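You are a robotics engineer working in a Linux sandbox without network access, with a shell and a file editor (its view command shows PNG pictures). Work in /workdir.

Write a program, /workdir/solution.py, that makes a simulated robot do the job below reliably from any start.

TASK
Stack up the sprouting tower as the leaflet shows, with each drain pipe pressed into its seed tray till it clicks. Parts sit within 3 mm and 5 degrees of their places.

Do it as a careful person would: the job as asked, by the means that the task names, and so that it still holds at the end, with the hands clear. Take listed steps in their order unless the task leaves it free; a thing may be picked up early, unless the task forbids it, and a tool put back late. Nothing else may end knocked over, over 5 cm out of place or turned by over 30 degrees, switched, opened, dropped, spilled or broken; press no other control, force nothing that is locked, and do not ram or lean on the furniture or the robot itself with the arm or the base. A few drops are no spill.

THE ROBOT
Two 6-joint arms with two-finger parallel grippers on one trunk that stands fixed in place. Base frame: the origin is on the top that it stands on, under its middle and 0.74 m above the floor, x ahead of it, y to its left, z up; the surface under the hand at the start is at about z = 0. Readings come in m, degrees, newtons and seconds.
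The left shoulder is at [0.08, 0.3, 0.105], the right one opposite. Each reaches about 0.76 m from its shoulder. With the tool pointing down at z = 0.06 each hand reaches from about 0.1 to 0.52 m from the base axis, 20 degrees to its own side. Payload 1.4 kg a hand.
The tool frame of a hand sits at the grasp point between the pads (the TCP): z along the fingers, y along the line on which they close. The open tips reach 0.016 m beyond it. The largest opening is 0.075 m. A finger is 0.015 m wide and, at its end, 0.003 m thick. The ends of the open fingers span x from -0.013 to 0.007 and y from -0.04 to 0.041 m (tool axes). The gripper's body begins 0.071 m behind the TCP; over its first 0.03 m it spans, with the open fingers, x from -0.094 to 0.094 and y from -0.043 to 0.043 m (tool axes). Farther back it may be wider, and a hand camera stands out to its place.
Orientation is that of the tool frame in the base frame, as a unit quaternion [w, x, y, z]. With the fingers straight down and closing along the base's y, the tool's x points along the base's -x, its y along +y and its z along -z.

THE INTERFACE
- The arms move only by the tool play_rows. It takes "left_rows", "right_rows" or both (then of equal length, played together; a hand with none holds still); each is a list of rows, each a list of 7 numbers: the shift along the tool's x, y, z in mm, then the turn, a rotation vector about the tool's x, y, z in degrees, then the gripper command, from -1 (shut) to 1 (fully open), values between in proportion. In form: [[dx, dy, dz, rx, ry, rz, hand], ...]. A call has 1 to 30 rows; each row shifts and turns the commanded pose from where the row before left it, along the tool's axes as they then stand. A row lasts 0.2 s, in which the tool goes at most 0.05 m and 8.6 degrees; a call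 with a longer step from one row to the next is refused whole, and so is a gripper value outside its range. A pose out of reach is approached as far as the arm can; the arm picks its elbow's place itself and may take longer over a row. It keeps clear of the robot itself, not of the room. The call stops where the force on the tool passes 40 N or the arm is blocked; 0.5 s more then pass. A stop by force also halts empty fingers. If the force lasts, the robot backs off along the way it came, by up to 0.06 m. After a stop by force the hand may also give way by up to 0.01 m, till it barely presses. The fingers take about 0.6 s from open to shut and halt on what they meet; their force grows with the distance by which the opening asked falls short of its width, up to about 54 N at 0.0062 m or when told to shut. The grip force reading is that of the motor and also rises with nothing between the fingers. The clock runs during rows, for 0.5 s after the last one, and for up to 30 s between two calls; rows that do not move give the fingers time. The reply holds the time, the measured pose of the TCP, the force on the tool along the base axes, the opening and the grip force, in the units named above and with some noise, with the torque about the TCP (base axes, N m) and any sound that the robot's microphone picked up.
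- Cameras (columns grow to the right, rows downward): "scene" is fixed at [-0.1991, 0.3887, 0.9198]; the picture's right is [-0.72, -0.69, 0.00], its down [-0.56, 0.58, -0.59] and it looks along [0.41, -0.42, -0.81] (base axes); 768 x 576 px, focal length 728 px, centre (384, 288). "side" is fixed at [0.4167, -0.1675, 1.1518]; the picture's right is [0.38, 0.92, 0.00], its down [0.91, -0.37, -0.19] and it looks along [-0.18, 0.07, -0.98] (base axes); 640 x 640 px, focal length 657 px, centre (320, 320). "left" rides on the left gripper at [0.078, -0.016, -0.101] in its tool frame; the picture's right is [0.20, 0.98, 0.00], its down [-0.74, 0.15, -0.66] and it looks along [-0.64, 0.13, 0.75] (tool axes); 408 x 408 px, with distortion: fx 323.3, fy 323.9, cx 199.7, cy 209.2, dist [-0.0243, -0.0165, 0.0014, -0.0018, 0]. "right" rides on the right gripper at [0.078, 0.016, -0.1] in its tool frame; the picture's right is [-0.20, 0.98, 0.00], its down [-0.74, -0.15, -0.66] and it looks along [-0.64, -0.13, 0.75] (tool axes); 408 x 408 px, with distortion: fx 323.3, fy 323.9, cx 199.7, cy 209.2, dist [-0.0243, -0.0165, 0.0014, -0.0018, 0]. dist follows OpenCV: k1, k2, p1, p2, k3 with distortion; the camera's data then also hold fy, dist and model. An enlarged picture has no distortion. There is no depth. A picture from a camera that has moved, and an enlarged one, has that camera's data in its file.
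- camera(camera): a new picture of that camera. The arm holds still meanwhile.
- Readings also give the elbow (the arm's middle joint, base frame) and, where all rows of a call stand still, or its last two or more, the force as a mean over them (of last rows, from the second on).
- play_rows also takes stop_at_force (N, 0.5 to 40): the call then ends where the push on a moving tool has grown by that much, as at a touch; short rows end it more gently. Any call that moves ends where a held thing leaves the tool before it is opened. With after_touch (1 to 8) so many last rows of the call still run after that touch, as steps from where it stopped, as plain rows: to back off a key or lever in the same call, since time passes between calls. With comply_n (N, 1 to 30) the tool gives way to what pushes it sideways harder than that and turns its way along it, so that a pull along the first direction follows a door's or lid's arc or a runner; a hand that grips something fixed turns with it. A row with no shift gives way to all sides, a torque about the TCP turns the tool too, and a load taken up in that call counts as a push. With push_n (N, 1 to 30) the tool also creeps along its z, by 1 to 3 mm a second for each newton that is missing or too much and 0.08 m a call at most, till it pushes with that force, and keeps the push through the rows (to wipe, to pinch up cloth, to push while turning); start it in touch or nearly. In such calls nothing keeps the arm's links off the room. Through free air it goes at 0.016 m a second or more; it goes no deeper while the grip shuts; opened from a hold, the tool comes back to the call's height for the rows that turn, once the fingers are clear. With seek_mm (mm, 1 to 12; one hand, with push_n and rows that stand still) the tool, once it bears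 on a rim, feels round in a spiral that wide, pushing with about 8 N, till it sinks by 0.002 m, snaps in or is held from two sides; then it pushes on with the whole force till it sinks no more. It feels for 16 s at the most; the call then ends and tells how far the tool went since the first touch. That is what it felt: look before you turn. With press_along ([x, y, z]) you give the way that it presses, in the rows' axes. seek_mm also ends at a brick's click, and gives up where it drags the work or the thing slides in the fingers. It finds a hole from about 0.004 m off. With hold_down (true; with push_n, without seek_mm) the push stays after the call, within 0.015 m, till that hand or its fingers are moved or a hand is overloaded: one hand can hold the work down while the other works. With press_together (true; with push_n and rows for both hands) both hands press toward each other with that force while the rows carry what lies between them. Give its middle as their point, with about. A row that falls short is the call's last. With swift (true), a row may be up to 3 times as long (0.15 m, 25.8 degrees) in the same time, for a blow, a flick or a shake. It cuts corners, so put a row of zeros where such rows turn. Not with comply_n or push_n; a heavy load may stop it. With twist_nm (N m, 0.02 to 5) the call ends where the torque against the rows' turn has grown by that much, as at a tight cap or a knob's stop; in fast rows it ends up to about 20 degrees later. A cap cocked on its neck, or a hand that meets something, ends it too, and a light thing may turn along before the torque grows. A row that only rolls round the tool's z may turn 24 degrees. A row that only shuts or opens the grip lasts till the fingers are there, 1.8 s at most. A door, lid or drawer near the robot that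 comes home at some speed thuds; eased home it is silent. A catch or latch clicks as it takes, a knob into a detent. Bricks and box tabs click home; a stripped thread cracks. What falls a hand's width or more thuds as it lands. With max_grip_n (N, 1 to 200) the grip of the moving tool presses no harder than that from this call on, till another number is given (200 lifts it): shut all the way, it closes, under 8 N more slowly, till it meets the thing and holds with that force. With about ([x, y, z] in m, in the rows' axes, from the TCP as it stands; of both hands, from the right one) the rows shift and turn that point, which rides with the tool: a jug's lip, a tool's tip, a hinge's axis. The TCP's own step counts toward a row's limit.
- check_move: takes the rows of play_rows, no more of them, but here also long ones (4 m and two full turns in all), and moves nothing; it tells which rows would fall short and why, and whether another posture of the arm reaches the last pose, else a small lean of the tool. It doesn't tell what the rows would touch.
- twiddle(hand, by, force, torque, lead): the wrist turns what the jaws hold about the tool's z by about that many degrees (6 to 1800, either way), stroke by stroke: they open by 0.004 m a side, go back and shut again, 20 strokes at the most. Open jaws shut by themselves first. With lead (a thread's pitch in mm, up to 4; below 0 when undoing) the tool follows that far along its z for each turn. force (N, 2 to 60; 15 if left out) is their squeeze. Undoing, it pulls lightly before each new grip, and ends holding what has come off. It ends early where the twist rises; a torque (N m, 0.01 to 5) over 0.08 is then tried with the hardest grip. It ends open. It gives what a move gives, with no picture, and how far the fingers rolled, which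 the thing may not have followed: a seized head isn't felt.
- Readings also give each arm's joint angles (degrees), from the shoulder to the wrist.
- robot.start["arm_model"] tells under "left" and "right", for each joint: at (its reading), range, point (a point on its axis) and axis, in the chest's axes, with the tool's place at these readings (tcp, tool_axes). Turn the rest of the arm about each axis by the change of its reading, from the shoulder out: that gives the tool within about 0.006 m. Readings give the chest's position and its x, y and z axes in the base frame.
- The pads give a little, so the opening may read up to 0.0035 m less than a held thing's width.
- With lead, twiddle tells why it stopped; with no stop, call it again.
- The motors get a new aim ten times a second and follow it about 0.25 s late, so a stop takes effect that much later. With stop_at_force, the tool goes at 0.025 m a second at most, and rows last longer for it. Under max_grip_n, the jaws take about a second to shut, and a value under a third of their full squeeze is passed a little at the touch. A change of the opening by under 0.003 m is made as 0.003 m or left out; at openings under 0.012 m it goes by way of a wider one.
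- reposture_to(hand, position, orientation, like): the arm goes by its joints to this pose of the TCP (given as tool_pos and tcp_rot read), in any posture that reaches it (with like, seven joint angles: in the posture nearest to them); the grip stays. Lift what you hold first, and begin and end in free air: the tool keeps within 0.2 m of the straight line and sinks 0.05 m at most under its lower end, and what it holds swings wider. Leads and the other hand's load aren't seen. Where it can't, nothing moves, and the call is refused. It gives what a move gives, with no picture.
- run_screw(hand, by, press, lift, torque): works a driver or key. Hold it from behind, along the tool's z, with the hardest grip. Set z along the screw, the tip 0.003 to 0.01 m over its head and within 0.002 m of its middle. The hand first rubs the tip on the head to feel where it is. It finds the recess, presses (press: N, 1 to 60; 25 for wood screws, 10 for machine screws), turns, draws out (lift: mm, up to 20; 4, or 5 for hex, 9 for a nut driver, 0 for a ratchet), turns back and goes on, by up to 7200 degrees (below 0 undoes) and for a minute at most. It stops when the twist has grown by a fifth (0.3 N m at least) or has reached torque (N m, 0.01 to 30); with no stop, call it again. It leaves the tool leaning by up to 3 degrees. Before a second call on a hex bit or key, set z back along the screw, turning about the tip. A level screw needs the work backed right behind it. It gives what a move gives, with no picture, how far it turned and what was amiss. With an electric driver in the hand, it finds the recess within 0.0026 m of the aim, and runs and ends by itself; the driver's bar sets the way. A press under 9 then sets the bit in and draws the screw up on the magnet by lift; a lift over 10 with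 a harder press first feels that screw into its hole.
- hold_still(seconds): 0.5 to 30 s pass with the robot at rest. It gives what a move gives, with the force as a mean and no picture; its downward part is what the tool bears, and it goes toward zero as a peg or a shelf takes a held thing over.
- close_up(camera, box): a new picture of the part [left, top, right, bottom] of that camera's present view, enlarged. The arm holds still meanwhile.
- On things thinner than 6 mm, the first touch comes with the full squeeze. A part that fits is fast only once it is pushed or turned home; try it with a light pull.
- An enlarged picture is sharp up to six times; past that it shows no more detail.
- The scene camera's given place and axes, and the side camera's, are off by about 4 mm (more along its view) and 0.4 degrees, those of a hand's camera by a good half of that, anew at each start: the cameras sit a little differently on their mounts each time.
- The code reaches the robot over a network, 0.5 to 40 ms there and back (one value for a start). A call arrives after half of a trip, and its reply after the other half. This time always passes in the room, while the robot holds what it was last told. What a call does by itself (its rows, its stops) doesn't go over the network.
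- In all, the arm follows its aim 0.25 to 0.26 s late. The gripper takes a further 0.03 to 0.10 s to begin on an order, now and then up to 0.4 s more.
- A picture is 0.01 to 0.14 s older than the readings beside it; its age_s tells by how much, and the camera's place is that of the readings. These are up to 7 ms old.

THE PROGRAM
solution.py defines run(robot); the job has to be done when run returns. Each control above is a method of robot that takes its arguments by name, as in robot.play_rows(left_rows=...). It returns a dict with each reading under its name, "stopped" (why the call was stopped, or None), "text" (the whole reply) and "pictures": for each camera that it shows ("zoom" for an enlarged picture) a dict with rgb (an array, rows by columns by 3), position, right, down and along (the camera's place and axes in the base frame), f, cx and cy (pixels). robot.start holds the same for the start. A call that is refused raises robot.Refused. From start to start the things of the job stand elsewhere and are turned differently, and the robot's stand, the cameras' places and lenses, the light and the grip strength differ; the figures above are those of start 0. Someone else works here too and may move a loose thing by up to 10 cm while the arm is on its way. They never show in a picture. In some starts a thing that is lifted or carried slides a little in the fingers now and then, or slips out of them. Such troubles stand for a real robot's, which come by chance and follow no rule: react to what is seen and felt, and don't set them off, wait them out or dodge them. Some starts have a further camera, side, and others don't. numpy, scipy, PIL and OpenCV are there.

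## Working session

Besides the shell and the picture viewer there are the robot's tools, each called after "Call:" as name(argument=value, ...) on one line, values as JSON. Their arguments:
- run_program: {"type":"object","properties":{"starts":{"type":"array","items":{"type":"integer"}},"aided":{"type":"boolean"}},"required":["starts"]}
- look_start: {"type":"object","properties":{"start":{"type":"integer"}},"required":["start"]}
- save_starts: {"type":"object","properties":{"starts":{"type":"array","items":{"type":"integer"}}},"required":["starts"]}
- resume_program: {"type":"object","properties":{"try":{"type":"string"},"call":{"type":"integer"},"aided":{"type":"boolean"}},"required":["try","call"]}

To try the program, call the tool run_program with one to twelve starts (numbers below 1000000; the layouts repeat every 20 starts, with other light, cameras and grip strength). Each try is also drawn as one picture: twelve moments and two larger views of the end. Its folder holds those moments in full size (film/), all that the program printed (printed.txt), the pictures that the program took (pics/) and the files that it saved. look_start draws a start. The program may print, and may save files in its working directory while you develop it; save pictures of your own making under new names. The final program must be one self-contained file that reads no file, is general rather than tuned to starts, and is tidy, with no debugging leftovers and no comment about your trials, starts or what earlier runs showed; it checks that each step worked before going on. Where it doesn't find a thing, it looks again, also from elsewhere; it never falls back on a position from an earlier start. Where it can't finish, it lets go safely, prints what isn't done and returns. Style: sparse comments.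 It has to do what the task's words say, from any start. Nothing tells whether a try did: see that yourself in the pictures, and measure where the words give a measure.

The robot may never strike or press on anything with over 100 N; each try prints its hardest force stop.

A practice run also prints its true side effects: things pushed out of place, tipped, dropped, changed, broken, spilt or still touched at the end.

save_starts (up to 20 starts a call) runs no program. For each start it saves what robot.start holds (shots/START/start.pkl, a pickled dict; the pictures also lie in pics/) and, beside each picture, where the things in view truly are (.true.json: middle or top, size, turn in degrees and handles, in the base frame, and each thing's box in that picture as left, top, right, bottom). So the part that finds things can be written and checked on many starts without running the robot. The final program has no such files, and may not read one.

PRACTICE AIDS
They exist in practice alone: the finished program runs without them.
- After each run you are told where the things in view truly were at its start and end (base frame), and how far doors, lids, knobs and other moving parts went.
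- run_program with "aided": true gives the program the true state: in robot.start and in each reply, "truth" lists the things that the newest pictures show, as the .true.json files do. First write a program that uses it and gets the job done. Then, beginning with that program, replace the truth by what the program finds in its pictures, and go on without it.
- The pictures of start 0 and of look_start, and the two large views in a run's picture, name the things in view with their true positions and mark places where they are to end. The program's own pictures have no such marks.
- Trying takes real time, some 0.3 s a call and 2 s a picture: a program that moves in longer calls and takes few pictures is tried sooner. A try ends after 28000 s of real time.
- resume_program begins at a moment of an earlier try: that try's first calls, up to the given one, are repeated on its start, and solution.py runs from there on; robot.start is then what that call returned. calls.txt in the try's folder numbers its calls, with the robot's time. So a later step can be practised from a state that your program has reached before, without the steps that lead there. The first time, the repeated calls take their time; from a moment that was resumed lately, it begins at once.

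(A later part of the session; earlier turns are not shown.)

```bash
cd /workdir; cat > /tmp/a.py <<'E'
import pickle,json,numpy as np
from PIL import Image
s=pickle.load(open('shots/0/start.pkl','rb'))
for k,v in s.items():
    if k=='pictures':
        for c,p in v.items(): print(c,{a:(b if a!='rgb' else b.shape) for a,b in p.items()})
    else: print(k,v)
ims=[Image.open(f'shots/{i}/pics/000_scene.png') for i in range(20)]
for g in range(4):
    M=Image.new('RGB',(768*2,576*3))
    for j in range(5):
        M.paste(ims[g*5+j],((j%2)*768,(j//2)*576))
    M.save(f'/tmp/m{g}.png')
for i in range(20):
    t=json.load(open(f'shots/{i}/pics/000_scene.true.json'))
    print('---',i)
    for o in sorted(t['things'],key=lambda o:o['name']):
        print('  ',o['name'],o['centre'],o['size'],o['yaw'],o['tilt'],o['foot_top_z'])
E
python3 /tmp/a.py > /tmp/a.txt; head -c 29000 /tmp/a.txt
```

```text
stopped None
text time_s: 0.0
left_tool_pos: [0.397, 0.2933, 0.1127]
left_tcp_rot: [-0.006, -0.004, 1.0, -0.008]
left_ft_force: [-0.9, -1.1, -0.3]
left_torque: [-0.03, 0.03, 0.04]
left_grip_width: 0.0749
left_gripper_force: 0.0
left_joint angles: [0.6, 25.1, 0.0, 76.8, 78.8, 89.1, 0.9]
left_elbow: [0.192, 0.2991, 0.344]
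right_tool_pos: [0.3982, -0.2943, 0.1211]
right_tcp_rot: [-0.01, 0.003, 1.0, 0.006]
right_ft_force: [1.0, 0.4, 0.3]
right_torque: [0.0, 0.01, -0.03]
right_grip_width: 0.0749
right_gripper_force: 0.1
right_joint angles: [0.5, 25.9, 0.0, 73.7, 81.5, 89.3, 0.8]
right_elbow: [0.1951, -0.2991, 0.3421]
chest position: [-0.0, 0.0, 0.105]
chest axes: [[1.0, 0.0, 0.0], [0.0, 1.0, 0.0], [0.0, 0.0, 1.0]]
time_s 0.0
left_tool_pos [0.397, 0.2933, 0.1127]
left_tcp_rot [-0.006, -0.004, 1.0, -0.008]
left_ft_force [-0.9, -1.1, -0.3]
left_torque [-0.03, 0.03, 0.04]
left_grip_width 0.0749
left_gripper_force 0.0
left_joint angles [0.6, 25.1, 0.0, 76.8, 78.8, 89.1, 0.9]
left_elbow [0.192, 0.2991, 0.344]
right_tool_pos [0.3982, -0.2943, 0.1211]
right_tcp_rot [-0.01, 0.003, 1.0, 0.006]
right_ft_force [1.0, 0.4, 0.3]
right_torque [0.0, 0.01, -0.03]
right_grip_width 0.0749
right_gripper_force 0.1
right_joint angles [0.5, 25.9, 0.0, 73.7, 81.5, 89.3, 0.8]
right_elbow [0.1951, -0.2991, 0.3421]
chest position [-0.0, 0.0, 0.105]
chest axes [[1.0, 0.0, 0.0], [0.0, 1.0, 0.0], [0.0, 0.0, 1.0]]
scene {'position': array([-0.1991,  0.3887,  0.9198]), 'right': array([-0.7205, -0.6934,  0.    ]), 'down': array([-0.562 ,  0.5839, -0.5858]), 'along': array([ 0.4062, -0.4221, -0.8104]), 'f': 728.1, 'cx': 384.0, 'cy': 288.0, 'age_s': 0.119, 'rgb': (576, 768, 3)}
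right {'position': array([ 0.3218, -0.2799,  0.2231]), 'right': array([0.2077, 0.9781, 0.0096]), 'down': array([ 0.7508, -0.1657,  0.6394]), 'along': array([ 0.627 , -0.1256, -0.7689]), 'f': 323.3, 'cx': 199.7, 'cy': 209.2, 'fy': 323.9, 'dist': array([-0.0243, -0.0165,  0.0014, -0.0018,  0.    ]), 'model': 'radial', 'age_s': 0.118, 'rgb': (408, 408, 3)}
left {'position': array([0.3208, 0.2776, 0.2133]), 'right': array([-0.2091,  0.9778, -0.0117]), 'down': array([0.7452, 0.1671, 0.6457]), 'along': array([ 0.6333,  0.1263, -0.7635]), 'f': 323.3, 'cx': 199.7, 'cy': 209.2, 'fy': 323.9, 'dist': array([-0.0243, -0.0165,  0.0014, -0.0018,  0.    ]), 'model': 'radial', 'age_s': 0.123, 'rgb': (408, 408, 3)}
side {'position': array([ 0.4167, -0.1675,  1.1518]), 'right': array([0.3809, 0.9246, 0.    ]), 'down': array([ 0.9071, -0.3736, -0.1938]), 'along': array([-0.1792,  0.0738, -0.981 ]), 'f': 656.6, 'cx': 320.0, 'cy': 320.0, 'age_s': 0.091, 'rgb': (640, 640, 3)}
arm_model {'left': {'at': [0.58, 25.06, 0.0, 76.82, 78.79, 89.09, 0.93], 'range': [[-148.0, 173.0], [-88.0, 118.0], [0.0, 0.0], [2.0, 175.0], [-88.0, 88.0], [2.0, 178.0], [-118.0, 118.0]], 'point': [[0.06, 0.3, -0.0409], [0.08, 0.2998, 0.0], [0.08, 0.2998, 0.0], [0.1918, 0.2986, 0.2392], [0.4439, 0.2961, 0.2474], [0.4825, 0.2957, 0.173], [0.4426, 0.2956, 0.1381]], 'axis': [[0.0, 0.0, -1.0], [0.0101, 1.0, 0.0], [0.0, 0.0, 0.0], [0.0101, 1.0, 0.0], [0.0101, 1.0, 0.0], [0.9999, -0.0101, -0.0118], [0.012, 0.0157, 0.9998]], 'slides': [False, False, False, False, False, False, False], 'tcp': [0.3971, 0.2933, 0.0077], 'tool_axes': [[-0.9999, -0.0062, 0.0121], [-0.0064, 0.9999, -0.0156], [-0.012, -0.0157, -0.9998]]}, 'right': {'at': [0.5, 25.94, 0.0, 73.74, 81.49, 89.27, 0.77], 'range': [[-148.0, 173.0], [-88.0, 118.0], [0.0, 0.0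], [2.0, 175.0], [-88.0, 88.0], [2.0, 178.0], [-118.0, 118.0]], 'point': [[0.06, -0.3, -0.0409], [0.08, -0.2998, 0.0], [0.08, -0.2998, 0.0], [0.1955, -0.2988, 0.2374], [0.4471, -0.2966, 0.2554], [0.485, -0.2963, 0.1806], [0.4448, -0.2962, 0.1461]], 'axis': [[0.0, 0.0, 1.0], [-0.0087, 1.0, 0.0], [0.0, 0.0, 0.0], [-0.0087, 1.0, 0.0], [-0.0087, 1.0, 0.0], [-0.9998, -0.0087, 0.0204], [-0.0205, 0.0126, -0.9997]], 'slides': [False, False, False, False, False, False, False], 'tcp': [0.3982, -0.2943, 0.0161], 'tool_axes': [[-0.9998, 0.0048, 0.0205], [0.0051, 0.9999, 0.0125], [-0.0205, 0.0126, -0.9997]]}}
--- 0
   drain pipe [0.21, 0.029, 0.015] [0.016, 0.016, 0.023] -40.0 98 [0.004, 0.027]
   drain pipe [0.356, 0.153, 0.015] [0.016, 0.016, 0.023] -44.0 98 [0.004, 0.027]
   drain pipe [0.306, 0.014, 0.015] [0.016, 0.016, 0.023] -38.0 98 [0.004, 0.027]
   seed mesh [0.387, -0.303, 0.017] [0.107, 0.107, 0.018] -90.0 0 [0.008, 0.026]
   seed mesh [0.382, -0.492, 0.017] [0.107, 0.107, 0.018] -115.0 0 [0.008, 0.026]
   seed mesh [0.172, -0.484, 0.016] [0.107, 0.107, 0.018] -130.0 8 [-0.003, 0.035]
   seed tray [0.245, 0.259, 0.031] [0.116, 0.116, 0.048] 52.0 8 [-0.004, 0.066]
   seed tray [0.452, 0.25, 0.029] [0.116, 0.116, 0.048] 93.0 5 [-0.003, 0.06]
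   seed tray [0.387, 0.043, 0.032] [0.116, 0.116, 0.048] -90.0 0 [0.008, 0.056]
   siphon bell [0.191, 0.123, 0.022] [0.026, 0.026, 0.027] -147.0 0 [0.008, 0.035]
   siphon bell [0.214, 0.073, 0.022] [0.026, 0.026, 0.027] -138.0 0 [0.008, 0.035]
   siphon bell [0.434, 0.133, 0.022] [0.026, 0.026, 0.027] 91.0 0 [0.008, 0.035]
   sprouter basin [0.261, -0.133, 0.023] [0.12, 0.12, 0.046] -29.0 0 [0.0, 0.046]
   sprouter lid [0.243, -0.303, 0.024] [0.116, 0.116, 0.032] -90.0 0 [0.008, 0.04]
   sprouting tower mesh board [0.315, -0.375, 0.004] [0.27, 0.27, 0.008] -90.0 0 [0.0, 0.008]
   sprouting tower tray board [0.315, 0.115, 0.009] [0.27, 0.27, 0.017] -90.0 0 [0.0, 0.017]
--- 1
   drain pipe [0.35, 0.031, 0.015] [0.016, 0.016, 0.023] 156.0 98 [0.004, 0.027]
   drain pipe [0.287, 0.052, 0.015] [0.016, 0.016, 0.023] 149.0 98 [0.004, 0.027]
   drain pipe [0.32, -0.001, 0.022] [0.016, 0.016, 0.023] -90.0 0 [0.01, 0.033]
   seed mesh [0.411, -0.3, 0.017] [0.107, 0.107, 0.018] -90.0 0 [0.008, 0.026]
   seed mesh [0.39, -0.453, 0.017] [0.107, 0.107, 0.018] -174.0 0 [0.008, 0.026]
   seed mesh [0.224, -0.516, 0.016] [0.107, 0.107, 0.018] 57.0 8 [-0.003, 0.034]
   seed tray [0.248, 0.21, 0.031] [0.116, 0.116, 0.048] -18.0 8 [-0.002, 0.065]
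   seed tray [0.496, 0.255, 0.029] [0.116, 0.116, 0.048] -10.0 5 [-0.003, 0.06]
   seed tray [0.437, 0.043, 0.032] [0.116, 0.116, 0.048] -90.0 0 [0.008, 0.056]
   siphon bell [0.281, 0.089, 0.022] [0.026, 0.026, 0.027] -176.0 0 [0.008, 0.035]
   siphon bell [0.202, 0.085, 0.013] [0.026, 0.026, 0.027] 79.0 90 [-0.003, 0.029]
   siphon bell [0.272, -0.009, 0.022] [0.026, 0.026, 0.027] 148.0 0 [0.008, 0.035]
   sprouter basin [0.286, -0.124, 0.023] [0.12, 0.12, 0.046] -90.0 0 [0.0, 0.046]
   sprouter lid [0.223, -0.294, 0.024] [0.116, 0.116, 0.032] -54.0 0 [0.008, 0.04]
   sprouting tower mesh board [0.339, -0.372, 0.004] [0.27, 0.27, 0.008] -90.0 0 [0.0, 0.008]
   sprouting tower tray board [0.365, 0.115, 0.009] [0.27, 0.27, 0.017] -90.0 0 [0.0, 0.017]
--- 2
   drain pipe [0.27, 0.137, 0.022] [0.016, 0.016, 0.023] -90.0 0 [0.01, 0.033]
   drain pipe [0.276, 0.072, 0.015] [0.016, 0.016, 0.023] 136.0 98 [0.002, 0.028]
   drain pipe [0.256, 0.015, 0.007] [0.016, 0.016, 0.023] -94.0 98 [-0.006, 0.02]
   seed mesh [0.376, -0.213, 0.017] [0.107, 0.107, 0.018] -13.0 0 [0.008, 0.026]
   seed mesh [0.376, -0.434, 0.017] [0.107, 0.107, 0.018] -139.0 0 [0.008, 0.026]
   seed mesh [0.181, -0.39, 0.017] [0.107, 0.107, 0.018] 104.0 0 [0.008, 0.026]
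   seed tray [0.263, 0.244, 0.032] [0.116, 0.116, 0.048] 30.0 0 [0.008, 0.056]
   seed tray [0.447, 0.256, 0.031] [0.116, 0.116, 0.048] 71.0 8 [-0.004, 0.065]
   seed tray [0.387, 0.093, 0.032] [0.116, 0.116, 0.048] -90.0 0 [0.008, 0.056]
   siphon bell [0.21, 0.137, 0.022] [0.026, 0.026, 0.027] -90.0 0 [0.008, 0.035]
   siphon bell [0.21, 0.093, 0.022] [0.026, 0.026, 0.027] -90.0 0 [0.008, 0.035]
   siphon bell [0.21, 0.049, 0.022] [0.026, 0.026, 0.027] -90.0 0 [0.008, 0.035]
   sprouter basin [0.267, -0.064, 0.023] [0.12, 0.12, 0.046] -176.0 0 [0.0, 0.046]
   sprouter lid [0.234, -0.246, 0.024] [0.116, 0.116, 0.032] -91.0 0 [0.008, 0.04]
   sprouting tower mesh board [0.306, -0.319, 0.004] [0.27, 0.27, 0.008] -91.0 0 [0.0, 0.008]
   sprouting tower tray board [0.315, 0.165, 0.009] [0.27, 0.27, 0.017] -90.0 0 [0.0, 0.017]
--- 3
   drain pipe [0.32, 0.087, 0.022] [0.016, 0.016, 0.023] -90.0 0 [0.01, 0.033]
   drain pipe [0.411, 0.139, 0.015] [0.016, 0.016, 0.023] 32.0 98 [0.004, 0.027]
   drain pipe [0.355, -0.064, 0.008] [0.016, 0.016, 0.023] 90.0 99 [-0.005, 0.021]
   seed mesh [0.437, -0.303, 0.017] [0.107, 0.107, 0.018] -90.0 0 [0.008, 0.026]
   seed mesh [0.454, -0.462, 0.017] [0.107, 0.107, 0.018] 86.0 0 [0.008, 0.026]
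   seed mesh [0.261, -0.457, 0.017] [0.107, 0.107, 0.018] 107.0 0 [0.008, 0.026]
   seed tray [0.314, 0.204, 0.032] [0.116, 0.116, 0.048] -178.0 0 [0.008, 0.056]
   seed tray [0.477, 0.237, 0.03] [0.116, 0.116, 0.048] -8.0 7 [-0.003, 0.063]
   seed tray [0.437, 0.043, 0.032] [0.116, 0.116, 0.048] -90.0 0 [0.008, 0.056]
   siphon bell [0.26, 0.087, 0.022] [0.026, 0.026, 0.027] -90.0 0 [0.008, 0.035]
   siphon bell [0.26, 0.043, 0.022] [0.026, 0.026, 0.027] -90.0 0 [0.008, 0.035]
   siphon bell [0.26, -0.001, 0.022] [0.026, 0.026, 0.027] -90.0 0 [0.008, 0.035]
   sprouter basin [0.282, -0.119, 0.023] [0.12, 0.12, 0.046] -101.0 0 [0.0, 0.046]
   sprouter lid [0.222, -0.303, 0.023] [0.116, 0.116, 0.032] -163.0 8 [-0.003, 0.049]
   sprouting tower mesh board [0.365, -0.375, 0.004] [0.27, 0.27, 0.008] -90.0 0 [0.0, 0.008]
   sprouting tower tray board [0.365, 0.115, 0.009] [0.27, 0.27, 0.017] -90.0 0 [0.0, 0.017]
--- 4
   drain pipe [0.222, 0.051, 0.01] [0.016, 0.016, 0.023] 151.0 112 [-0.002, 0.022]
   drain pipe [0.335, 0.133, 0.015] [0.016, 0.016, 0.023] 131.0 98 [0.004, 0.027]
   drain pipe [0.32, -0.001, 0.022] [0.016, 0.016, 0.023] -90.0 0 [0.01, 0.033]
   seed mesh [0.397, -0.296, 0.017] [0.107, 0.107, 0.018] -88.0 0 [0.008, 0.026]
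   seed mesh [0.423, -0.475, 0.017] [0.107, 0.107, 0.018] -58.0 0 [0.008, 0.026]
   seed mesh [0.248, -0.514, 0.016] [0.107, 0.107, 0.018] 83.0 8 [-0.001, 0.034]
   seed tray [0.306, 0.222, 0.032] [0.116, 0.116, 0.048] -174.0 0 [0.008, 0.056]
   seed tray [0.49, 0.214, 0.03] [0.116, 0.116, 0.048] -62.0 7 [-0.001, 0.061]
   seed tray [0.437, 0.043, 0.032] [0.116, 0.116, 0.048] -90.0 0 [0.008, 0.056]
   siphon bell [0.26, 0.087, 0.022] [0.026, 0.026, 0.027] -90.0 0 [0.008, 0.035]
   siphon bell [0.26, 0.043, 0.022] [0.026, 0.026, 0.027] -90.0 0 [0.008, 0.035]
   siphon bell [0.26, -0.001, 0.022] [0.026, 0.026, 0.027] -90.0 0 [0.008, 0.035]
   sprouter basin [0.318, -0.132, 0.023] [0.12, 0.12, 0.046] -29.0 0 [0.0, 0.046]
   sprouter lid [0.236, -0.324, 0.024] [0.116, 0.116, 0.032] -162.0 0 [0.008, 0.04]
   sprouting tower mesh board [0.327, -0.37, 0.004] [0.27, 0.27, 0.008] -88.0 0 [0.0, 0.008]
   sprouting tower tray board [0.365, 0.115, 0.009] [0.27, 0.27, 0.017] -90.0 0 [0.0, 0.017]
--- 5
   drain pipe [0.337, 0.08, 0.015] [0.016, 0.016, 0.023] -34.0 98 [0.004, 0.027]
   drain pipe [0.202, 0.153, 0.007] [0.016, 0.016, 0.023] -117.0 98 [-0.004, 0.019]
   drain pipe [0.348, 0.119, 0.015] [0.016, 0.016, 0.023] -88.0 98 [0.004, 0.027]
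   seed mesh [0.407, -0.302, 0.017] [0.107, 0.107, 0.018] -88.0 0 [0.008, 0.026]
   seed mesh [0.461, -0.496, 0.017] [0.107, 0.107, 0.018] 39.0 0 [0.008, 0.026]
   seed mesh [0.266, -0.47, 0.017] [0.107, 0.107, 0.018] 88.0 0 [0.008, 0.026]
   seed tray [0.266, 0.244, 0.03] [0.116, 0.116, 0.048] -78.0 7 [-0.002, 0.062]
   seed tray [0.473, 0.193, 0.032] [0.116, 0.116, 0.048] -96.0 0 [0.008, 0.056]
   seed tray [0.437, 0.043, 0.032] [0.116, 0.116, 0.048] -90.0 0 [0.008, 0.056]
   siphon bell [0.293, 0.105, 0.022] [0.026, 0.026, 0.027] 75.0 0 [0.008, 0.035]
   siphon bell [0.26, 0.043, 0.022] [0.026, 0.026, 0.027] -90.0 0 [0.008, 0.035]
   siphon bell [0.26, -0.001, 0.022] [0.026, 0.026, 0.027] -90.0 0 [0.008, 0.035]
   sprouter basin [0.365, -0.12, 0.023] [0.12, 0.12, 0.046] -42.0 0 [0.0, 0.046]
   sprouter lid [0.23, -0.315, 0.024] [0.116, 0.116, 0.032] -12.0 0 [0.008, 0.04]
   sprouting tower mesh board [0.338, -0.377, 0.004] [0.27, 0.27, 0.008] -88.0 0 [0.0, 0.008]
   sprouting tower tray board [0.365, 0.115, 0.009] [0.27, 0.27, 0.017] -90.0 0 [0.0, 0.017]
--- 6
   drain pipe [0.32, 0.087, 0.022] [0.016, 0.016, 0.023] -90.0 0 [0.01, 0.033]
   drain pipe [0.32, 0.043, 0.022] [0.016, 0.016, 0.023] -90.0 0 [0.01, 0.033]
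   drain pipe [0.351, -0.009, 0.015] [0.016, 0.016, 0.023] -32.0 98 [0.004, 0.027]
   seed mesh [0.437, -0.303, 0.017] [0.107, 0.107, 0.018] -90.0 0 [0.008, 0.026]
   seed mesh [0.477, -0.459, 0.017] [0.107, 0.107, 0.018] 145.0 0 [0.008, 0.026]
   seed mesh [0.278, -0.513, 0.017] [0.107, 0.107, 0.018] -47.0 8 [-0.003, 0.037]
   seed tray [0.299, 0.228, 0.032] [0.116, 0.116, 0.048] -111.0 0 [0.008, 0.056]
   seed tray [0.496, 0.225, 0.029] [0.116, 0.116, 0.048] 162.0 6 [-0.003, 0.062]
   seed tray [0.437, 0.043, 0.032] [0.116, 0.116, 0.048] -90.0 0 [0.008, 0.056]
   siphon bell [0.239, 0.092, 0.022] [0.026, 0.026, 0.027] -157.0 0 [0.008, 0.035]
   siphon bell [0.26, 0.043, 0.022] [0.026, 0.026, 0.027] -90.0 0 [0.008, 0.035]
   siphon bell [0.26, -0.001, 0.022] [0.026, 0.026, 0.027] -90.0 0 [0.008, 0.035]
   sprouter basin [0.295, -0.127, 0.023] [0.12, 0.12, 0.046] -82.0 0 [0.0, 0.046]
   sprouter lid [0.283, -0.344, 0.024] [0.116, 0.116, 0.032] -106.0 0 [0.008, 0.04]
   sprouting tower mesh board [0.365, -0.375, 0.004] [0.27, 0.27, 0.008] -90.0 0 [0.0, 0.008]
   sprouting tower tray board [0.365, 0.115, 0.009] [0.27, 0.27, 0.017] -90.0 0 [0.0, 0.017]
--- 7
   drain pipe [0.32, 0.087, 0.022] [0.016, 0.016, 0.023] -90.0 0 [0.01, 0.033]
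   drain pipe [0.337, 0.032, 0.015] [0.016, 0.016, 0.023] -62.0 98 [0.004, 0.027]
   drain pipe [0.32, -0.001, 0.022] [0.016, 0.016, 0.023] -90.0 0 [0.01, 0.033]
   seed mesh [0.423, -0.293, 0.017] [0.107, 0.107, 0.018] -87.0 0 [0.008, 0.026]
   seed mesh [0.428, -0.467, 0.017] [0.107, 0.107, 0.018] -91.0 0 [0.008, 0.026]
   seed mesh [0.238, -0.491, 0.017] [0.107, 0.107, 0.018] -104.0 0 [0.008, 0.026]
   seed tray [0.27, 0.186, 0.032] [0.116, 0.116, 0.048] -107.0 0 [0.008, 0.056]
   seed tray [0.476, 0.223, 0.03] [0.116, 0.116, 0.048] -64.0 7 [-0.003, 0.064]
   seed tray [0.437, 0.043, 0.032] [0.116, 0.116, 0.048] -90.0 0 [0.008, 0.056]
   siphon bell [0.26, 0.087, 0.022] [0.026, 0.026, 0.027] -90.0 0 [0.008, 0.035]
   siphon bell [0.26, 0.043, 0.022] [0.026, 0.026, 0.027] -90.0 0 [0.008, 0.035]
   siphon bell [0.196, 0.065, 0.013] [0.026, 0.026, 0.027] 82.0 90 [-0.005, 0.031]
   sprouter basin [0.339, -0.11, 0.023] [0.12, 0.12, 0.046] -88.0 0 [0.0, 0.046]
   sprouter lid [0.28, -0.3, 0.024] [0.116, 0.116, 0.032] -87.0 0 [0.008, 0.04]
   sprouting tower mesh board [0.355, -0.368, 0.004] [0.27, 0.27, 0.008] -87.0 0 [0.0, 0.008]
   sprouting tower tray board [0.365, 0.115, 0.009] [0.27, 0.27, 0.017] -90.0 0 [0.0, 0.017]
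--- 8
   drain pipe [0.296, -0.032, 0.015] [0.016, 0.016, 0.023] -172.0 98 [0.004, 0.027]
   drain pipe [0.209, -0.036, 0.007] [0.016, 0.016, 0.023] -21.0 98 [-0.006, 0.02]
   drain pipe [0.338, -0.033, 0.015] [0.016, 0.016, 0.023] 179.0 98 [0.004, 0.027]
   label feeder [0.326, 0.49, 0.038] [0.12, 0.118, 0.075] -90.0 0 [0.0, 0.075]
   seed mesh [0.405, -0.387, 0.017] [0.107, 0.107, 0.018] 64.0 0 [0.008, 0.026]
   seed mesh [0.446, -0.547, 0.017] [0.107, 0.107, 0.018] 143.0 0 [0.008, 0.026]
   seed mesh [0.221, -0.56, 0.016] [0.107, 0.107, 0.018] 18.0 8 [-0.001, 0.033]
   seed tray [0.263, 0.17, 0.031] [0.116, 0.116, 0.048] -56.0 9 [-0.002, 0.065]
   seed tray [0.508, 0.136, 0.031] [0.116, 0.116, 0.048] -93.0 8 [-0.001, 0.064]
   seed tray [0.437, -0.007, 0.032] [0.116, 0.116, 0.048] -90.0 0 [0.008, 0.056]
   siphon bell [0.392, 0.108, 0.022] [0.026, 0.026, 0.027] 85.0 0 [0.008, 0.035]
   siphon bell [0.26, -0.007, 0.022] [0.026, 0.026, 0.027] -90.0 0 [0.008, 0.035]
   siphon bell [0.233, -0.051, 0.022] [0.026, 0.026, 0.027] -120.0 0 [0.008, 0.035]
   sprouter basin [0.344, -0.181, 0.023] [0.12, 0.12, 0.046] -120.0 0 [0.0, 0.046]
   sprouter lid [0.238, -0.386, 0.024] [0.116, 0.116, 0.032] -40.0 0 [0.008, 0.04]
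   sprouting tower mesh board [0.356, -0.436, 0.004] [0.27, 0.27, 0.008] -90.0 0 [0.0, 0.008]
--- 9
   drain pipe [0.352, 0.11, 0.015] [0.016, 0.016, 0.023] -111.0 98 [0.004, 0.027]
   drain pipe [0.32, 0.093, 0.022] [0.016, 0.016, 0.023] -90.0 0 [0.01, 0.033]
   drain pipe [0.32, 0.049, 0.022] [0.016, 0.016, 0.023] -90.0 0 [0.01, 0.033]
   seed mesh [0.427, -0.239, 0.017] [0.107, 0.107, 0.018] -89.0 0 [0.008, 0.026]
   seed mesh [0.41, -0.433, 0.017] [0.107, 0.107, 0.018] 7.0 0 [0.008, 0.026]
   seed mesh [0.229, -0.43, 0.017] [0.107, 0.107, 0.018] -122.0 0 [0.008, 0.026]
   seed tray [0.224, 0.268, 0.029] [0.116, 0.116, 0.048] -122.0 6 [-0.002, 0.061]
   seed tray [0.444, 0.276, 0.032] [0.116, 0.116, 0.048] -106.0 0 [0.008, 0.056]
   seed tray [0.437, 0.093, 0.032] [0.116, 0.116, 0.048] -90.0 0 [0.008, 0.056]
   siphon bell [0.26, 0.137, 0.022] [0.026, 0.026, 0.027] -90.0 0 [0.008, 0.035]
   siphon bell [0.233, 0.092, 0.022] [0.026, 0.026, 0.027] -68.0 0 [0.008, 0.035]
   siphon bell [0.267, 0.043, 0.022] [0.026, 0.026, 0.027] 158.0 0 [0.008, 0.035]
   sprouter basin [0.328, -0.061, 0.023] [0.12, 0.12, 0.046] -80.0 0 [0.0, 0.046]
   sprouter lid [0.283, -0.241, 0.024] [0.116, 0.116, 0.032] -89.0 0 [0.008, 0.04]
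   sprouting tower mesh board [0.356, -0.312, 0.004] [0.27, 0.27, 0.008] -89.0 0 [0.0, 0.008]
   sprouting tower tray board [0.365, 0.165, 0.009] [0.27, 0.27, 0.017] -90.0 0 [0.0, 0.017]
--- 10
   drain pipe [0.295, 0.058, 0.015] [0.016, 0.016, 0.023] -121.0 98 [0.004, 0.027]
   drain pipe [0.339, 0.045, 0.015] [0.016, 0.016, 0.023] -38.0 98 [0.004, 0.027]
   drain pipe [0.219, 0.156, 0.012] [0.016, 0.016, 0.023] 172.0 180 [0.0, 0.023]
   seed mesh [0.437, -0.303, 0.017] [0.107, 0.107, 0.018] -90.0 0 [0.008, 0.026]
   seed mesh [0.488, -0.491, 0.017] [0.107, 0.107, 0.018] 162.0 0 [0.008, 0.026]
   seed mesh [0.283, -0.504, 0.017] [0.107, 0.107, 0.018] 38.0 0 [0.008, 0.026]
   seed tray [0.232, 0.251, 0.029] [0.116, 0.116, 0.048] -159.0 5 [-0.002, 0.06]
   seed tray [0.492, 0.23, 0.029] [0.116, 0.116, 0.048] 133.0 6 [-0.001, 0.06]
   seed tray [0.437, 0.043, 0.032] [0.116, 0.116, 0.048] -90.0 0 [0.008, 0.056]
   siphon bell [0.276, 0.11, 0.022] [0.026, 0.026, 0.027] -133.0 0 [0.008, 0.035]
   siphon bell [0.26, 0.043, 0.022] [0.026, 0.026, 0.027] -90.0 0 [0.008, 0.035]
   siphon bell [0.26, -0.001, 0.022] [0.026, 0.026, 0.027] -90.0 0 [0.008, 0.035]
   sprouter basin [0.321, -0.118, 0.023] [0.12, 0.12, 0.046] 58.0 0 [0.0, 0.046]
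   sprouter lid [0.245, -0.335, 0.024] [0.116, 0.116, 0.032] 60.0 0 [0.008, 0.04]
   sprouting tower mesh board [0.365, -0.375, 0.004] [0.27, 0.27, 0.008] -90.0 0 [0.0, 0.008]
   sprouting tower tray board [0.365, 0.115, 0.009] [0.27, 0.27, 0.017] -90.0 0 [0.0, 0.017]
--- 11
   drain pipe [0.294, 0.059, 0.016] [0.016, 0.016, 0.023] 129.0 99 [0.006, 0.025]
   drain pipe [0.17, -0.029, 0.007] [0.016, 0.016, 0.023] 152.0 98 [-0.004, 0.019]
   drain pipe [0.288, -0.059, 0.016] [0.016, 0.016, 0.023] -142.0 99 [0.006, 0.025]
   seed mesh [0.384, -0.346, 0.017] [0.107, 0.107, 0.018] -92.0 0 [0.008, 0.026]
   seed mesh [0.385, -0.539, 0.017] [0.107, 0.107, 0.018] -51.0 0 [0.008, 0.026]
   seed mesh [0.236, -0.485, 0.017] [0.107, 0.107, 0.018] -92.0 0 [0.008, 0.026]
   seed tray [0.247, 0.199, 0.032] [0.116, 0.116, 0.048] 9.0 0 [0.008, 0.056]
   seed tray [0.387, 0.137, 0.032] [0.116, 0.116, 0.048] -90.0 0 [0.008, 0.056]
   seed tray [0.387, -0.007, 0.032] [0.116, 0.116, 0.048] -90.0 0 [0.008, 0.056]
   siphon bell [0.23, 0.055, 0.022] [0.026, 0.026, 0.027] -81.0 0 [0.008, 0.035]
   siphon bell [0.269, 0.103, 0.022] [0.026, 0.026, 0.027] -64.0 0 [0.008, 0.035]
   siphon bell [0.22, -0.027, 0.022] [0.026, 0.026, 0.027] -96.0 0 [0.008, 0.035]
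   sprouter basin [0.318, -0.169, 0.023] [0.12, 0.12, 0.046] 111.0 0 [0.0, 0.046]
   sprouter lid [0.24, -0.341, 0.024] [0.116, 0.116, 0.032] -92.0 0 [0.008, 0.04]
   sprouting tower leaflet [0.573, -0.178, 0.133] [0.42, 0.193, 0.265] -90.0 0 [0.0, 0.265]
   sprouting tower mesh board [0.31, -0.415, 0.004] [0.27, 0.27, 0.008] -92.0 0 [0.0, 0.008]
--- 12
   drain pipe [0.28, 0.058, 0.015] [0.016, 0.016, 0.023] -139.0 98 [0.004, 0.027]
   drain pipe [0.374, 0.131, 0.015] [0.016, 0.016, 0.023] -15.0 98 [0.004, 0.027]
   drain pipe [0.293, -0.009, 0.022] [0.016, 0.016, 0.023] -95.0 0 [0.01, 0.033]
   seed mesh [0.402, -0.302, 0.017] [0.107, 0.107, 0.018] 152.0 0 [0.008, 0.026]
   seed mesh [0.461, -0.5, 0.017] [0.107, 0.107, 0.018] -66.0 0 [0.008, 0.026]
   seed mesh [0.258, -0.52, 0.016] [0.107, 0.107, 0.018] -157.0 7 [-0.002, 0.034]
   seed tray [0.236, 0.216, 0.03] [0.116, 0.116, 0.048] -38.0 7 [-0.001, 0.061]
   seed tray [0.479, 0.179, 0.031] [0.116, 0.116, 0.048] -166.0 9 [-0.001, 0.064]
   seed tray [0.414, 0.023, 0.032] [0.116, 0.116, 0.048] -95.0 0 [0.008, 0.056]
   siphon bell [0.242, 0.084, 0.022] [0.026, 0.026, 0.027] -95.0 0 [0.008, 0.035]
   siphon bell [0.238, 0.04, 0.022] [0.026, 0.026, 0.027] -95.0 0 [0.008, 0.035]
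   siphon bell [0.234, -0.004, 0.022] [0.026, 0.026, 0.027] -95.0 0 [0.008, 0.035]
   sprouter basin [0.301, -0.141, 0.023] [0.12, 0.12, 0.046] -82.0 0 [0.0, 0.046]
   sprouter lid [0.251, -0.371, 0.024] [0.116, 0.116, 0.032] 98.0 0 [0.008, 0.04]
   sprouting tower mesh board [0.365, -0.375, 0.004] [0.27, 0.27, 0.008] -90.0 0 [0.0, 0.008]
   sprouting tower tray board [0.349, 0.102, 0.009] [0.27, 0.27, 0.017] -95.0 0 [0.0, 0.017]
--- 13
   drain pipe [0.318, 0.079, 0.022] [0.016, 0.016, 0.023] -90.0 0 [0.01, 0.033]
   drain pipe [0.354, 0.044, 0.015] [0.016, 0.016, 0.023] -65.0 98 [0.004, 0.027]
   drain pipe [0.319, -0.009, 0.022] [0.016, 0.016, 0.023] -90.0 0 [0.01, 0.033]
   seed mesh [0.437, -0.303, 0.017] [0.107, 0.107, 0.018] -90.0 0 [0.008, 0.026]
   seed mesh [0.446, -0.499, 0.017] [0.107, 0.107, 0.018] -22.0 0 [0.008, 0.026]
   seed mesh [0.266, -0.503, 0.017] [0.107, 0.107, 0.018] -135.0 0 [0.008, 0.026]
   seed tray [0.305, 0.21, 0.032] [0.116, 0.116, 0.048] 128.0 0 [0.008, 0.056]
   seed tray [0.473, 0.21, 0.031] [0.116, 0.116, 0.048] 164.0 8 [-0.004, 0.066]
   seed tray [0.436, 0.036, 0.032] [0.116, 0.116, 0.048] -90.0 0 [0.008, 0.056]
   siphon bell [0.258, 0.079, 0.022] [0.026, 0.026, 0.027] -90.0 0 [0.008, 0.035]
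   siphon bell [0.249, 0.039, 0.022] [0.026, 0.026, 0.027] -179.0 0 [0.008, 0.035]
   siphon bell [0.259, -0.009, 0.022] [0.026, 0.026, 0.027] -90.0 0 [0.008, 0.035]
   sprouter basin [0.349, -0.117, 0.023] [0.12, 0.12, 0.046] -99.0 0 [0.0, 0.046]
   sprouter lid [0.259, -0.294, 0.024] [0.116, 0.116, 0.032] 44.0 0 [0.008, 0.04]
   sprouting tower mesh board [0.365, -0.375, 0.004] [0.27, 0.27, 0.008] -90.0 0 [0.0, 0.008]
   sprouting tower tray board [0.363, 0.108, 0.009] [0.27, 0.27, 0.017] -90.0 0 [0.0, 0.017]
--- 14
   drain pipe [0.297, 0.052, 0.015] [0.016, 0.016, 0.023] -61.0 98 [0.004, 0.027]
   drain pipe [0.208, 0.15, 0.012] [0.016, 0.016, 0.023] -161.0 0 [0.0, 0.023]
   drain pipe [0.353, 0.054, 0.015] [0.016, 0.016, 0.023] 13.0 98 [0.004, 0.027]
   seed mesh [0.437, -0.253, 0.017] [0.107, 0.107, 0.018] -90.0 0 [0.008, 0.026]
   seed mesh [0.495, -0.442, 0.017] [0.107, 0.107, 0.018] -7.0 0 [0.008, 0.026]
   seed mesh [0.262, -0.47, 0.016] [0.107, 0.107, 0.018] -137.0 8 [-0.003, 0.035]
   seed tray [0.258, 0.243, 0.032] [0.116, 0.116, 0.048] 89.0 0 [0.008, 0.056]
   seed tray [0.474, 0.265, 0.031] [0.116, 0.116, 0.048] 59.0 8 [-0.003, 0.066]
   seed tray [0.437, 0.093, 0.032] [0.116, 0.116, 0.048] -90.0 0 [0.008, 0.056]
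   siphon bell [0.26, 0.137, 0.022] [0.026, 0.026, 0.027] -90.0 0 [0.008, 0.035]
   siphon bell [0.26, 0.093, 0.022] [0.026, 0.026, 0.027] -90.0 0 [0.008, 0.035]
   siphon bell [0.26, 0.049, 0.022] [0.026, 0.026, 0.027] -90.0 0 [0.008, 0.035]
   sprouter basin [0.374, -0.069, 0.023] [0.12, 0.12, 0.046] 148.0 0 [0.0, 0.046]
   sprouter lid [0.305, -0.243, 0.024] [0.116, 0.116, 0.032] 99.0 0 [0.008, 0.04]
   sprouting tower mesh board [0.365, -0.325, 0.004] [0.27, 0.27, 0.008] -90.0 0 [0.0, 0.008]
   sprouting tower tray board [0.365, 0.165, 0.009] [0.27, 0.27, 0.017] -90.0 0 [0.0, 0.017]
--- 15
   drain pipe [0.345, 0.075, 0.015] [0.016, 0.016, 0.023] -26.0 98 [0.004, 0.027]
   drain pipe [0.448, 0.124, 0.015] [0.016, 0.016, 0.023] -51.0 98 [0.004, 0.027]
   drain pipe [0.397, 0.157, 0.015] [0.016, 0.016, 0.023] 74.0 98 [0.004, 0.027]
   seed mesh [0.437, -0.303, 0.017] [0.107, 0.107, 0.018] -90.0 0 [0.008, 0.026]
   seed mesh [0.509, -0.457, 0.016] [0.107, 0.107, 0.018] 77.0 8 [-0.002, 0.033]
   seed mesh [0.234, -0.473, 0.017] [0.107, 0.107, 0.018] 90.0 0 [0.008, 0.026]
   seed tray [0.245, 0.228, 0.03] [0.116, 0.116, 0.048] -174.0 7 [-0.003, 0.063]
   seed tray [0.444, 0.254, 0.032] [0.116, 0.116, 0.048] -105.0 9 [-0.003, 0.066]
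   seed tray [0.437, 0.043, 0.032] [0.116, 0.116, 0.048] -90.0 0 [0.008, 0.056]
   siphon bell [0.286, 0.135, 0.022] [0.026, 0.026, 0.027] -173.0 0 [0.008, 0.035]
   siphon bell [0.212, 0.041, 0.013] [0.026, 0.026, 0.027] -90.0 90 [-0.003, 0.029]
   siphon bell [0.214, -0.001, 0.013] [0.026, 0.026, 0.027] -90.0 90 [-0.003, 0.029]
   sprouter basin [0.359, -0.114, 0.023] [0.12, 0.12, 0.046] -86.0 0 [0.0, 0.046]
   sprouter lid [0.259, -0.276, 0.024] [0.116, 0.116, 0.032] 60.0 9 [-0.002, 0.05]
   sprouting tower mesh board [0.365, -0.375, 0.004] [0.27, 0.27, 0.008] -90.0 0 [0.0, 0.008]
   sprouting tower tray board [0.365, 0.115, 0.009] [0.27, 0.27, 0.017] -90.0 0 [0.0, 0.017]
--- 16
   drain pipe [0.32, 0.087, 0.022] [0.016, 0.016, 0.023] -90.0 0 [0.01, 0.033]
   drain pipe [0.32, 0.043, 0.022] [0.016, 0.016, 0.023] -90.0 0 [0.01, 0.033]
   drain pipe [0.284, 0.035, 0.016] [0.016, 0.016, 0.023] -127.0 99 [0.006, 0.025]
   seed mesh [0.416, -0.297, 0.017] [0.107, 0.107, 0.018] -95.0 0 [0.008, 0.026]
   seed mesh [0.467, -0.478, 0.016] [0.107, 0.107, 0.018] -83.0 8 [-0.002, 0.035]
   seed mesh [0.239, -0.479, 0.017] [0.107, 0.107, 0.018] 2.0 0 [0.008, 0.026]
   seed tray [0.266, 0.2, 0.032] [0.116, 0.116, 0.048] 167.0 0 [0.008, 0.056]
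   seed tray [0.442, 0.218, 0.032] [0.116, 0.116, 0.048] -91.0 0 [0.008, 0.056]
   seed tray [0.437, 0.043, 0.032] [0.116, 0.116, 0.048] -90.0 0 [0.008, 0.056]
   siphon bell [0.26, 0.087, 0.022] [0.026, 0.026, 0.027] -90.0 0 [0.008, 0.035]
   siphon bell [0.236, 0.045, 0.022] [0.026, 0.026, 0.027] 2.0 0 [0.008, 0.035]
   siphon bell [0.28, -0.013, 0.022] [0.026, 0.026, 0.027] -169.0 0 [0.008, 0.035]
   sprouter basin [0.321, -0.112, 0.023] [0.12, 0.12, 0.046] 171.0 0 [0.0, 0.046]
   sprouter lid [0.272, -0.284, 0.024] [0.116, 0.116, 0.032] -95.0 0 [0.008, 0.04]
   sprouting tower mesh board [0.338, -0.362, 0.004] [0.27, 0.27, 0.008] -95.0 0 [0.0, 0.008]
   sprouting tower tray board [0.365, 0.115, 0.009] [0.27, 0.27, 0.017] -90.0 0 [0.0, 0.017]
--- 17
   drain pipe [0.32, 0.037, 0.022] [0.016, 0.016, 0.023] -90.0 0 [0.01, 0.033]
   drain pipe [0.323, 0.014, 0.015] [0.016, 0.016, 0.023] -115.0 98 [0.004, 0.027]
   drain pipe [0.354, -0.062, 0.015] [0.016, 0.016, 0.023] -85.0 98 [0.004, 0.027]
   label feeder [0.326, 0.49, 0.038] [0.12, 0.118, 0.075] -90.0 0 [0.0, 0.075]
   seed mesh [0.437, -0.353, 0.017] [0.107, 0.107, 0.018] -90.0 0 [0.008, 0.026]
   seed mesh [0.482, -0.564, 0.017] [0.107, 0.107, 0.018] -133.0 8 [-0.003, 0.036]
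   seed mesh [0.293, -0.497, 0.017] [0.107, 0.107, 0.018] -90.0 0 [0.008, 0.026]
   seed tray [0.231, 0.178, 0.029] [0.116, 0.116, 0.048] -56.0 6 [-0.002, 0.061]
   seed tray [0.437, 0.137, 0.032] [0.116, 0.116, 0.048] -90.0 0 [0.008, 0.056]
   seed tray [0.437, -0.007, 0.032] [0.116, 0.116, 0.048] -90.0 0 [0.008, 0.056]
   siphon bell [0.275, 0.038, 0.022] [0.026, 0.026, 0.027] 69.0 0 [0.008, 0.035]
   siphon bell [0.204, 0.048, 0.013] [0.026, 0.026, 0.027] -98.0 90 [-0.003, 0.029]
   siphon bell [0.272, -0.045, 0.022] [0.026, 0.026, 0.027] -122.0 0 [0.008, 0.035]
   sprouter basin [0.242, -0.172, 0.023] [0.12, 0.12, 0.046] 127.0 0 [0.0, 0.046]
   sprouter lid [0.233, -0.341, 0.024] [0.116, 0.116, 0.032] -1.0 0 [0.008, 0.04]
   sprouting tower mesh board [0.365, -0.425, 0.004] [0.27, 0.27, 0.008] -90.0 0 [0.0, 0.008]
--- 18
   drain pipe [0.326, 0.116, 0.016] [0.016, 0.016, 0.023] -136.0 99 [0.006, 0.025]
   drain pipe [0.32, 0.093, 0.022] [0.016, 0.016, 0.023] -90.0 0 [0.01, 0.033]
   drain pipe [0.32, 0.049, 0.022] [0.016, 0.016, 0.023] -90.0 0 [0.01, 0.033]
   seed mesh [0.437, -0.253, 0.017] [0.107, 0.107, 0.018] -90.0 0 [0.008, 0.026]
   seed mesh [0.449, -0.418, 0.017] [0.107, 0.107, 0.018] -133.0 0 [0.008, 0.026]
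   seed mesh [0.256, -0.41, 0.017] [0.107, 0.107, 0.018] 35.0 0 [0.008, 0.026]
   seed tray [0.264, 0.302, 0.03] [0.116, 0.116, 0.048] 147.0 7 [-0.003, 0.063]
   seed tray [0.466, 0.31, 0.029] [0.116, 0.116, 0.048] -146.0 6 [-0.003, 0.062]
   seed tray [0.437, 0.093, 0.032] [0.116, 0.116, 0.048] -90.0 0 [0.008, 0.056]
   siphon bell [0.27, 0.188, 0.022] [0.026, 0.026, 0.027] -142.0 0 [0.008, 0.035]
   siphon bell [0.233, 0.099, 0.022] [0.026, 0.026, 0.027] -90.0 0 [0.008, 0.035]
   siphon bell [0.26, 0.049, 0.022] [0.026, 0.026, 0.027] -90.0 0 [0.008, 0.035]
   sprouter basin [0.30
```

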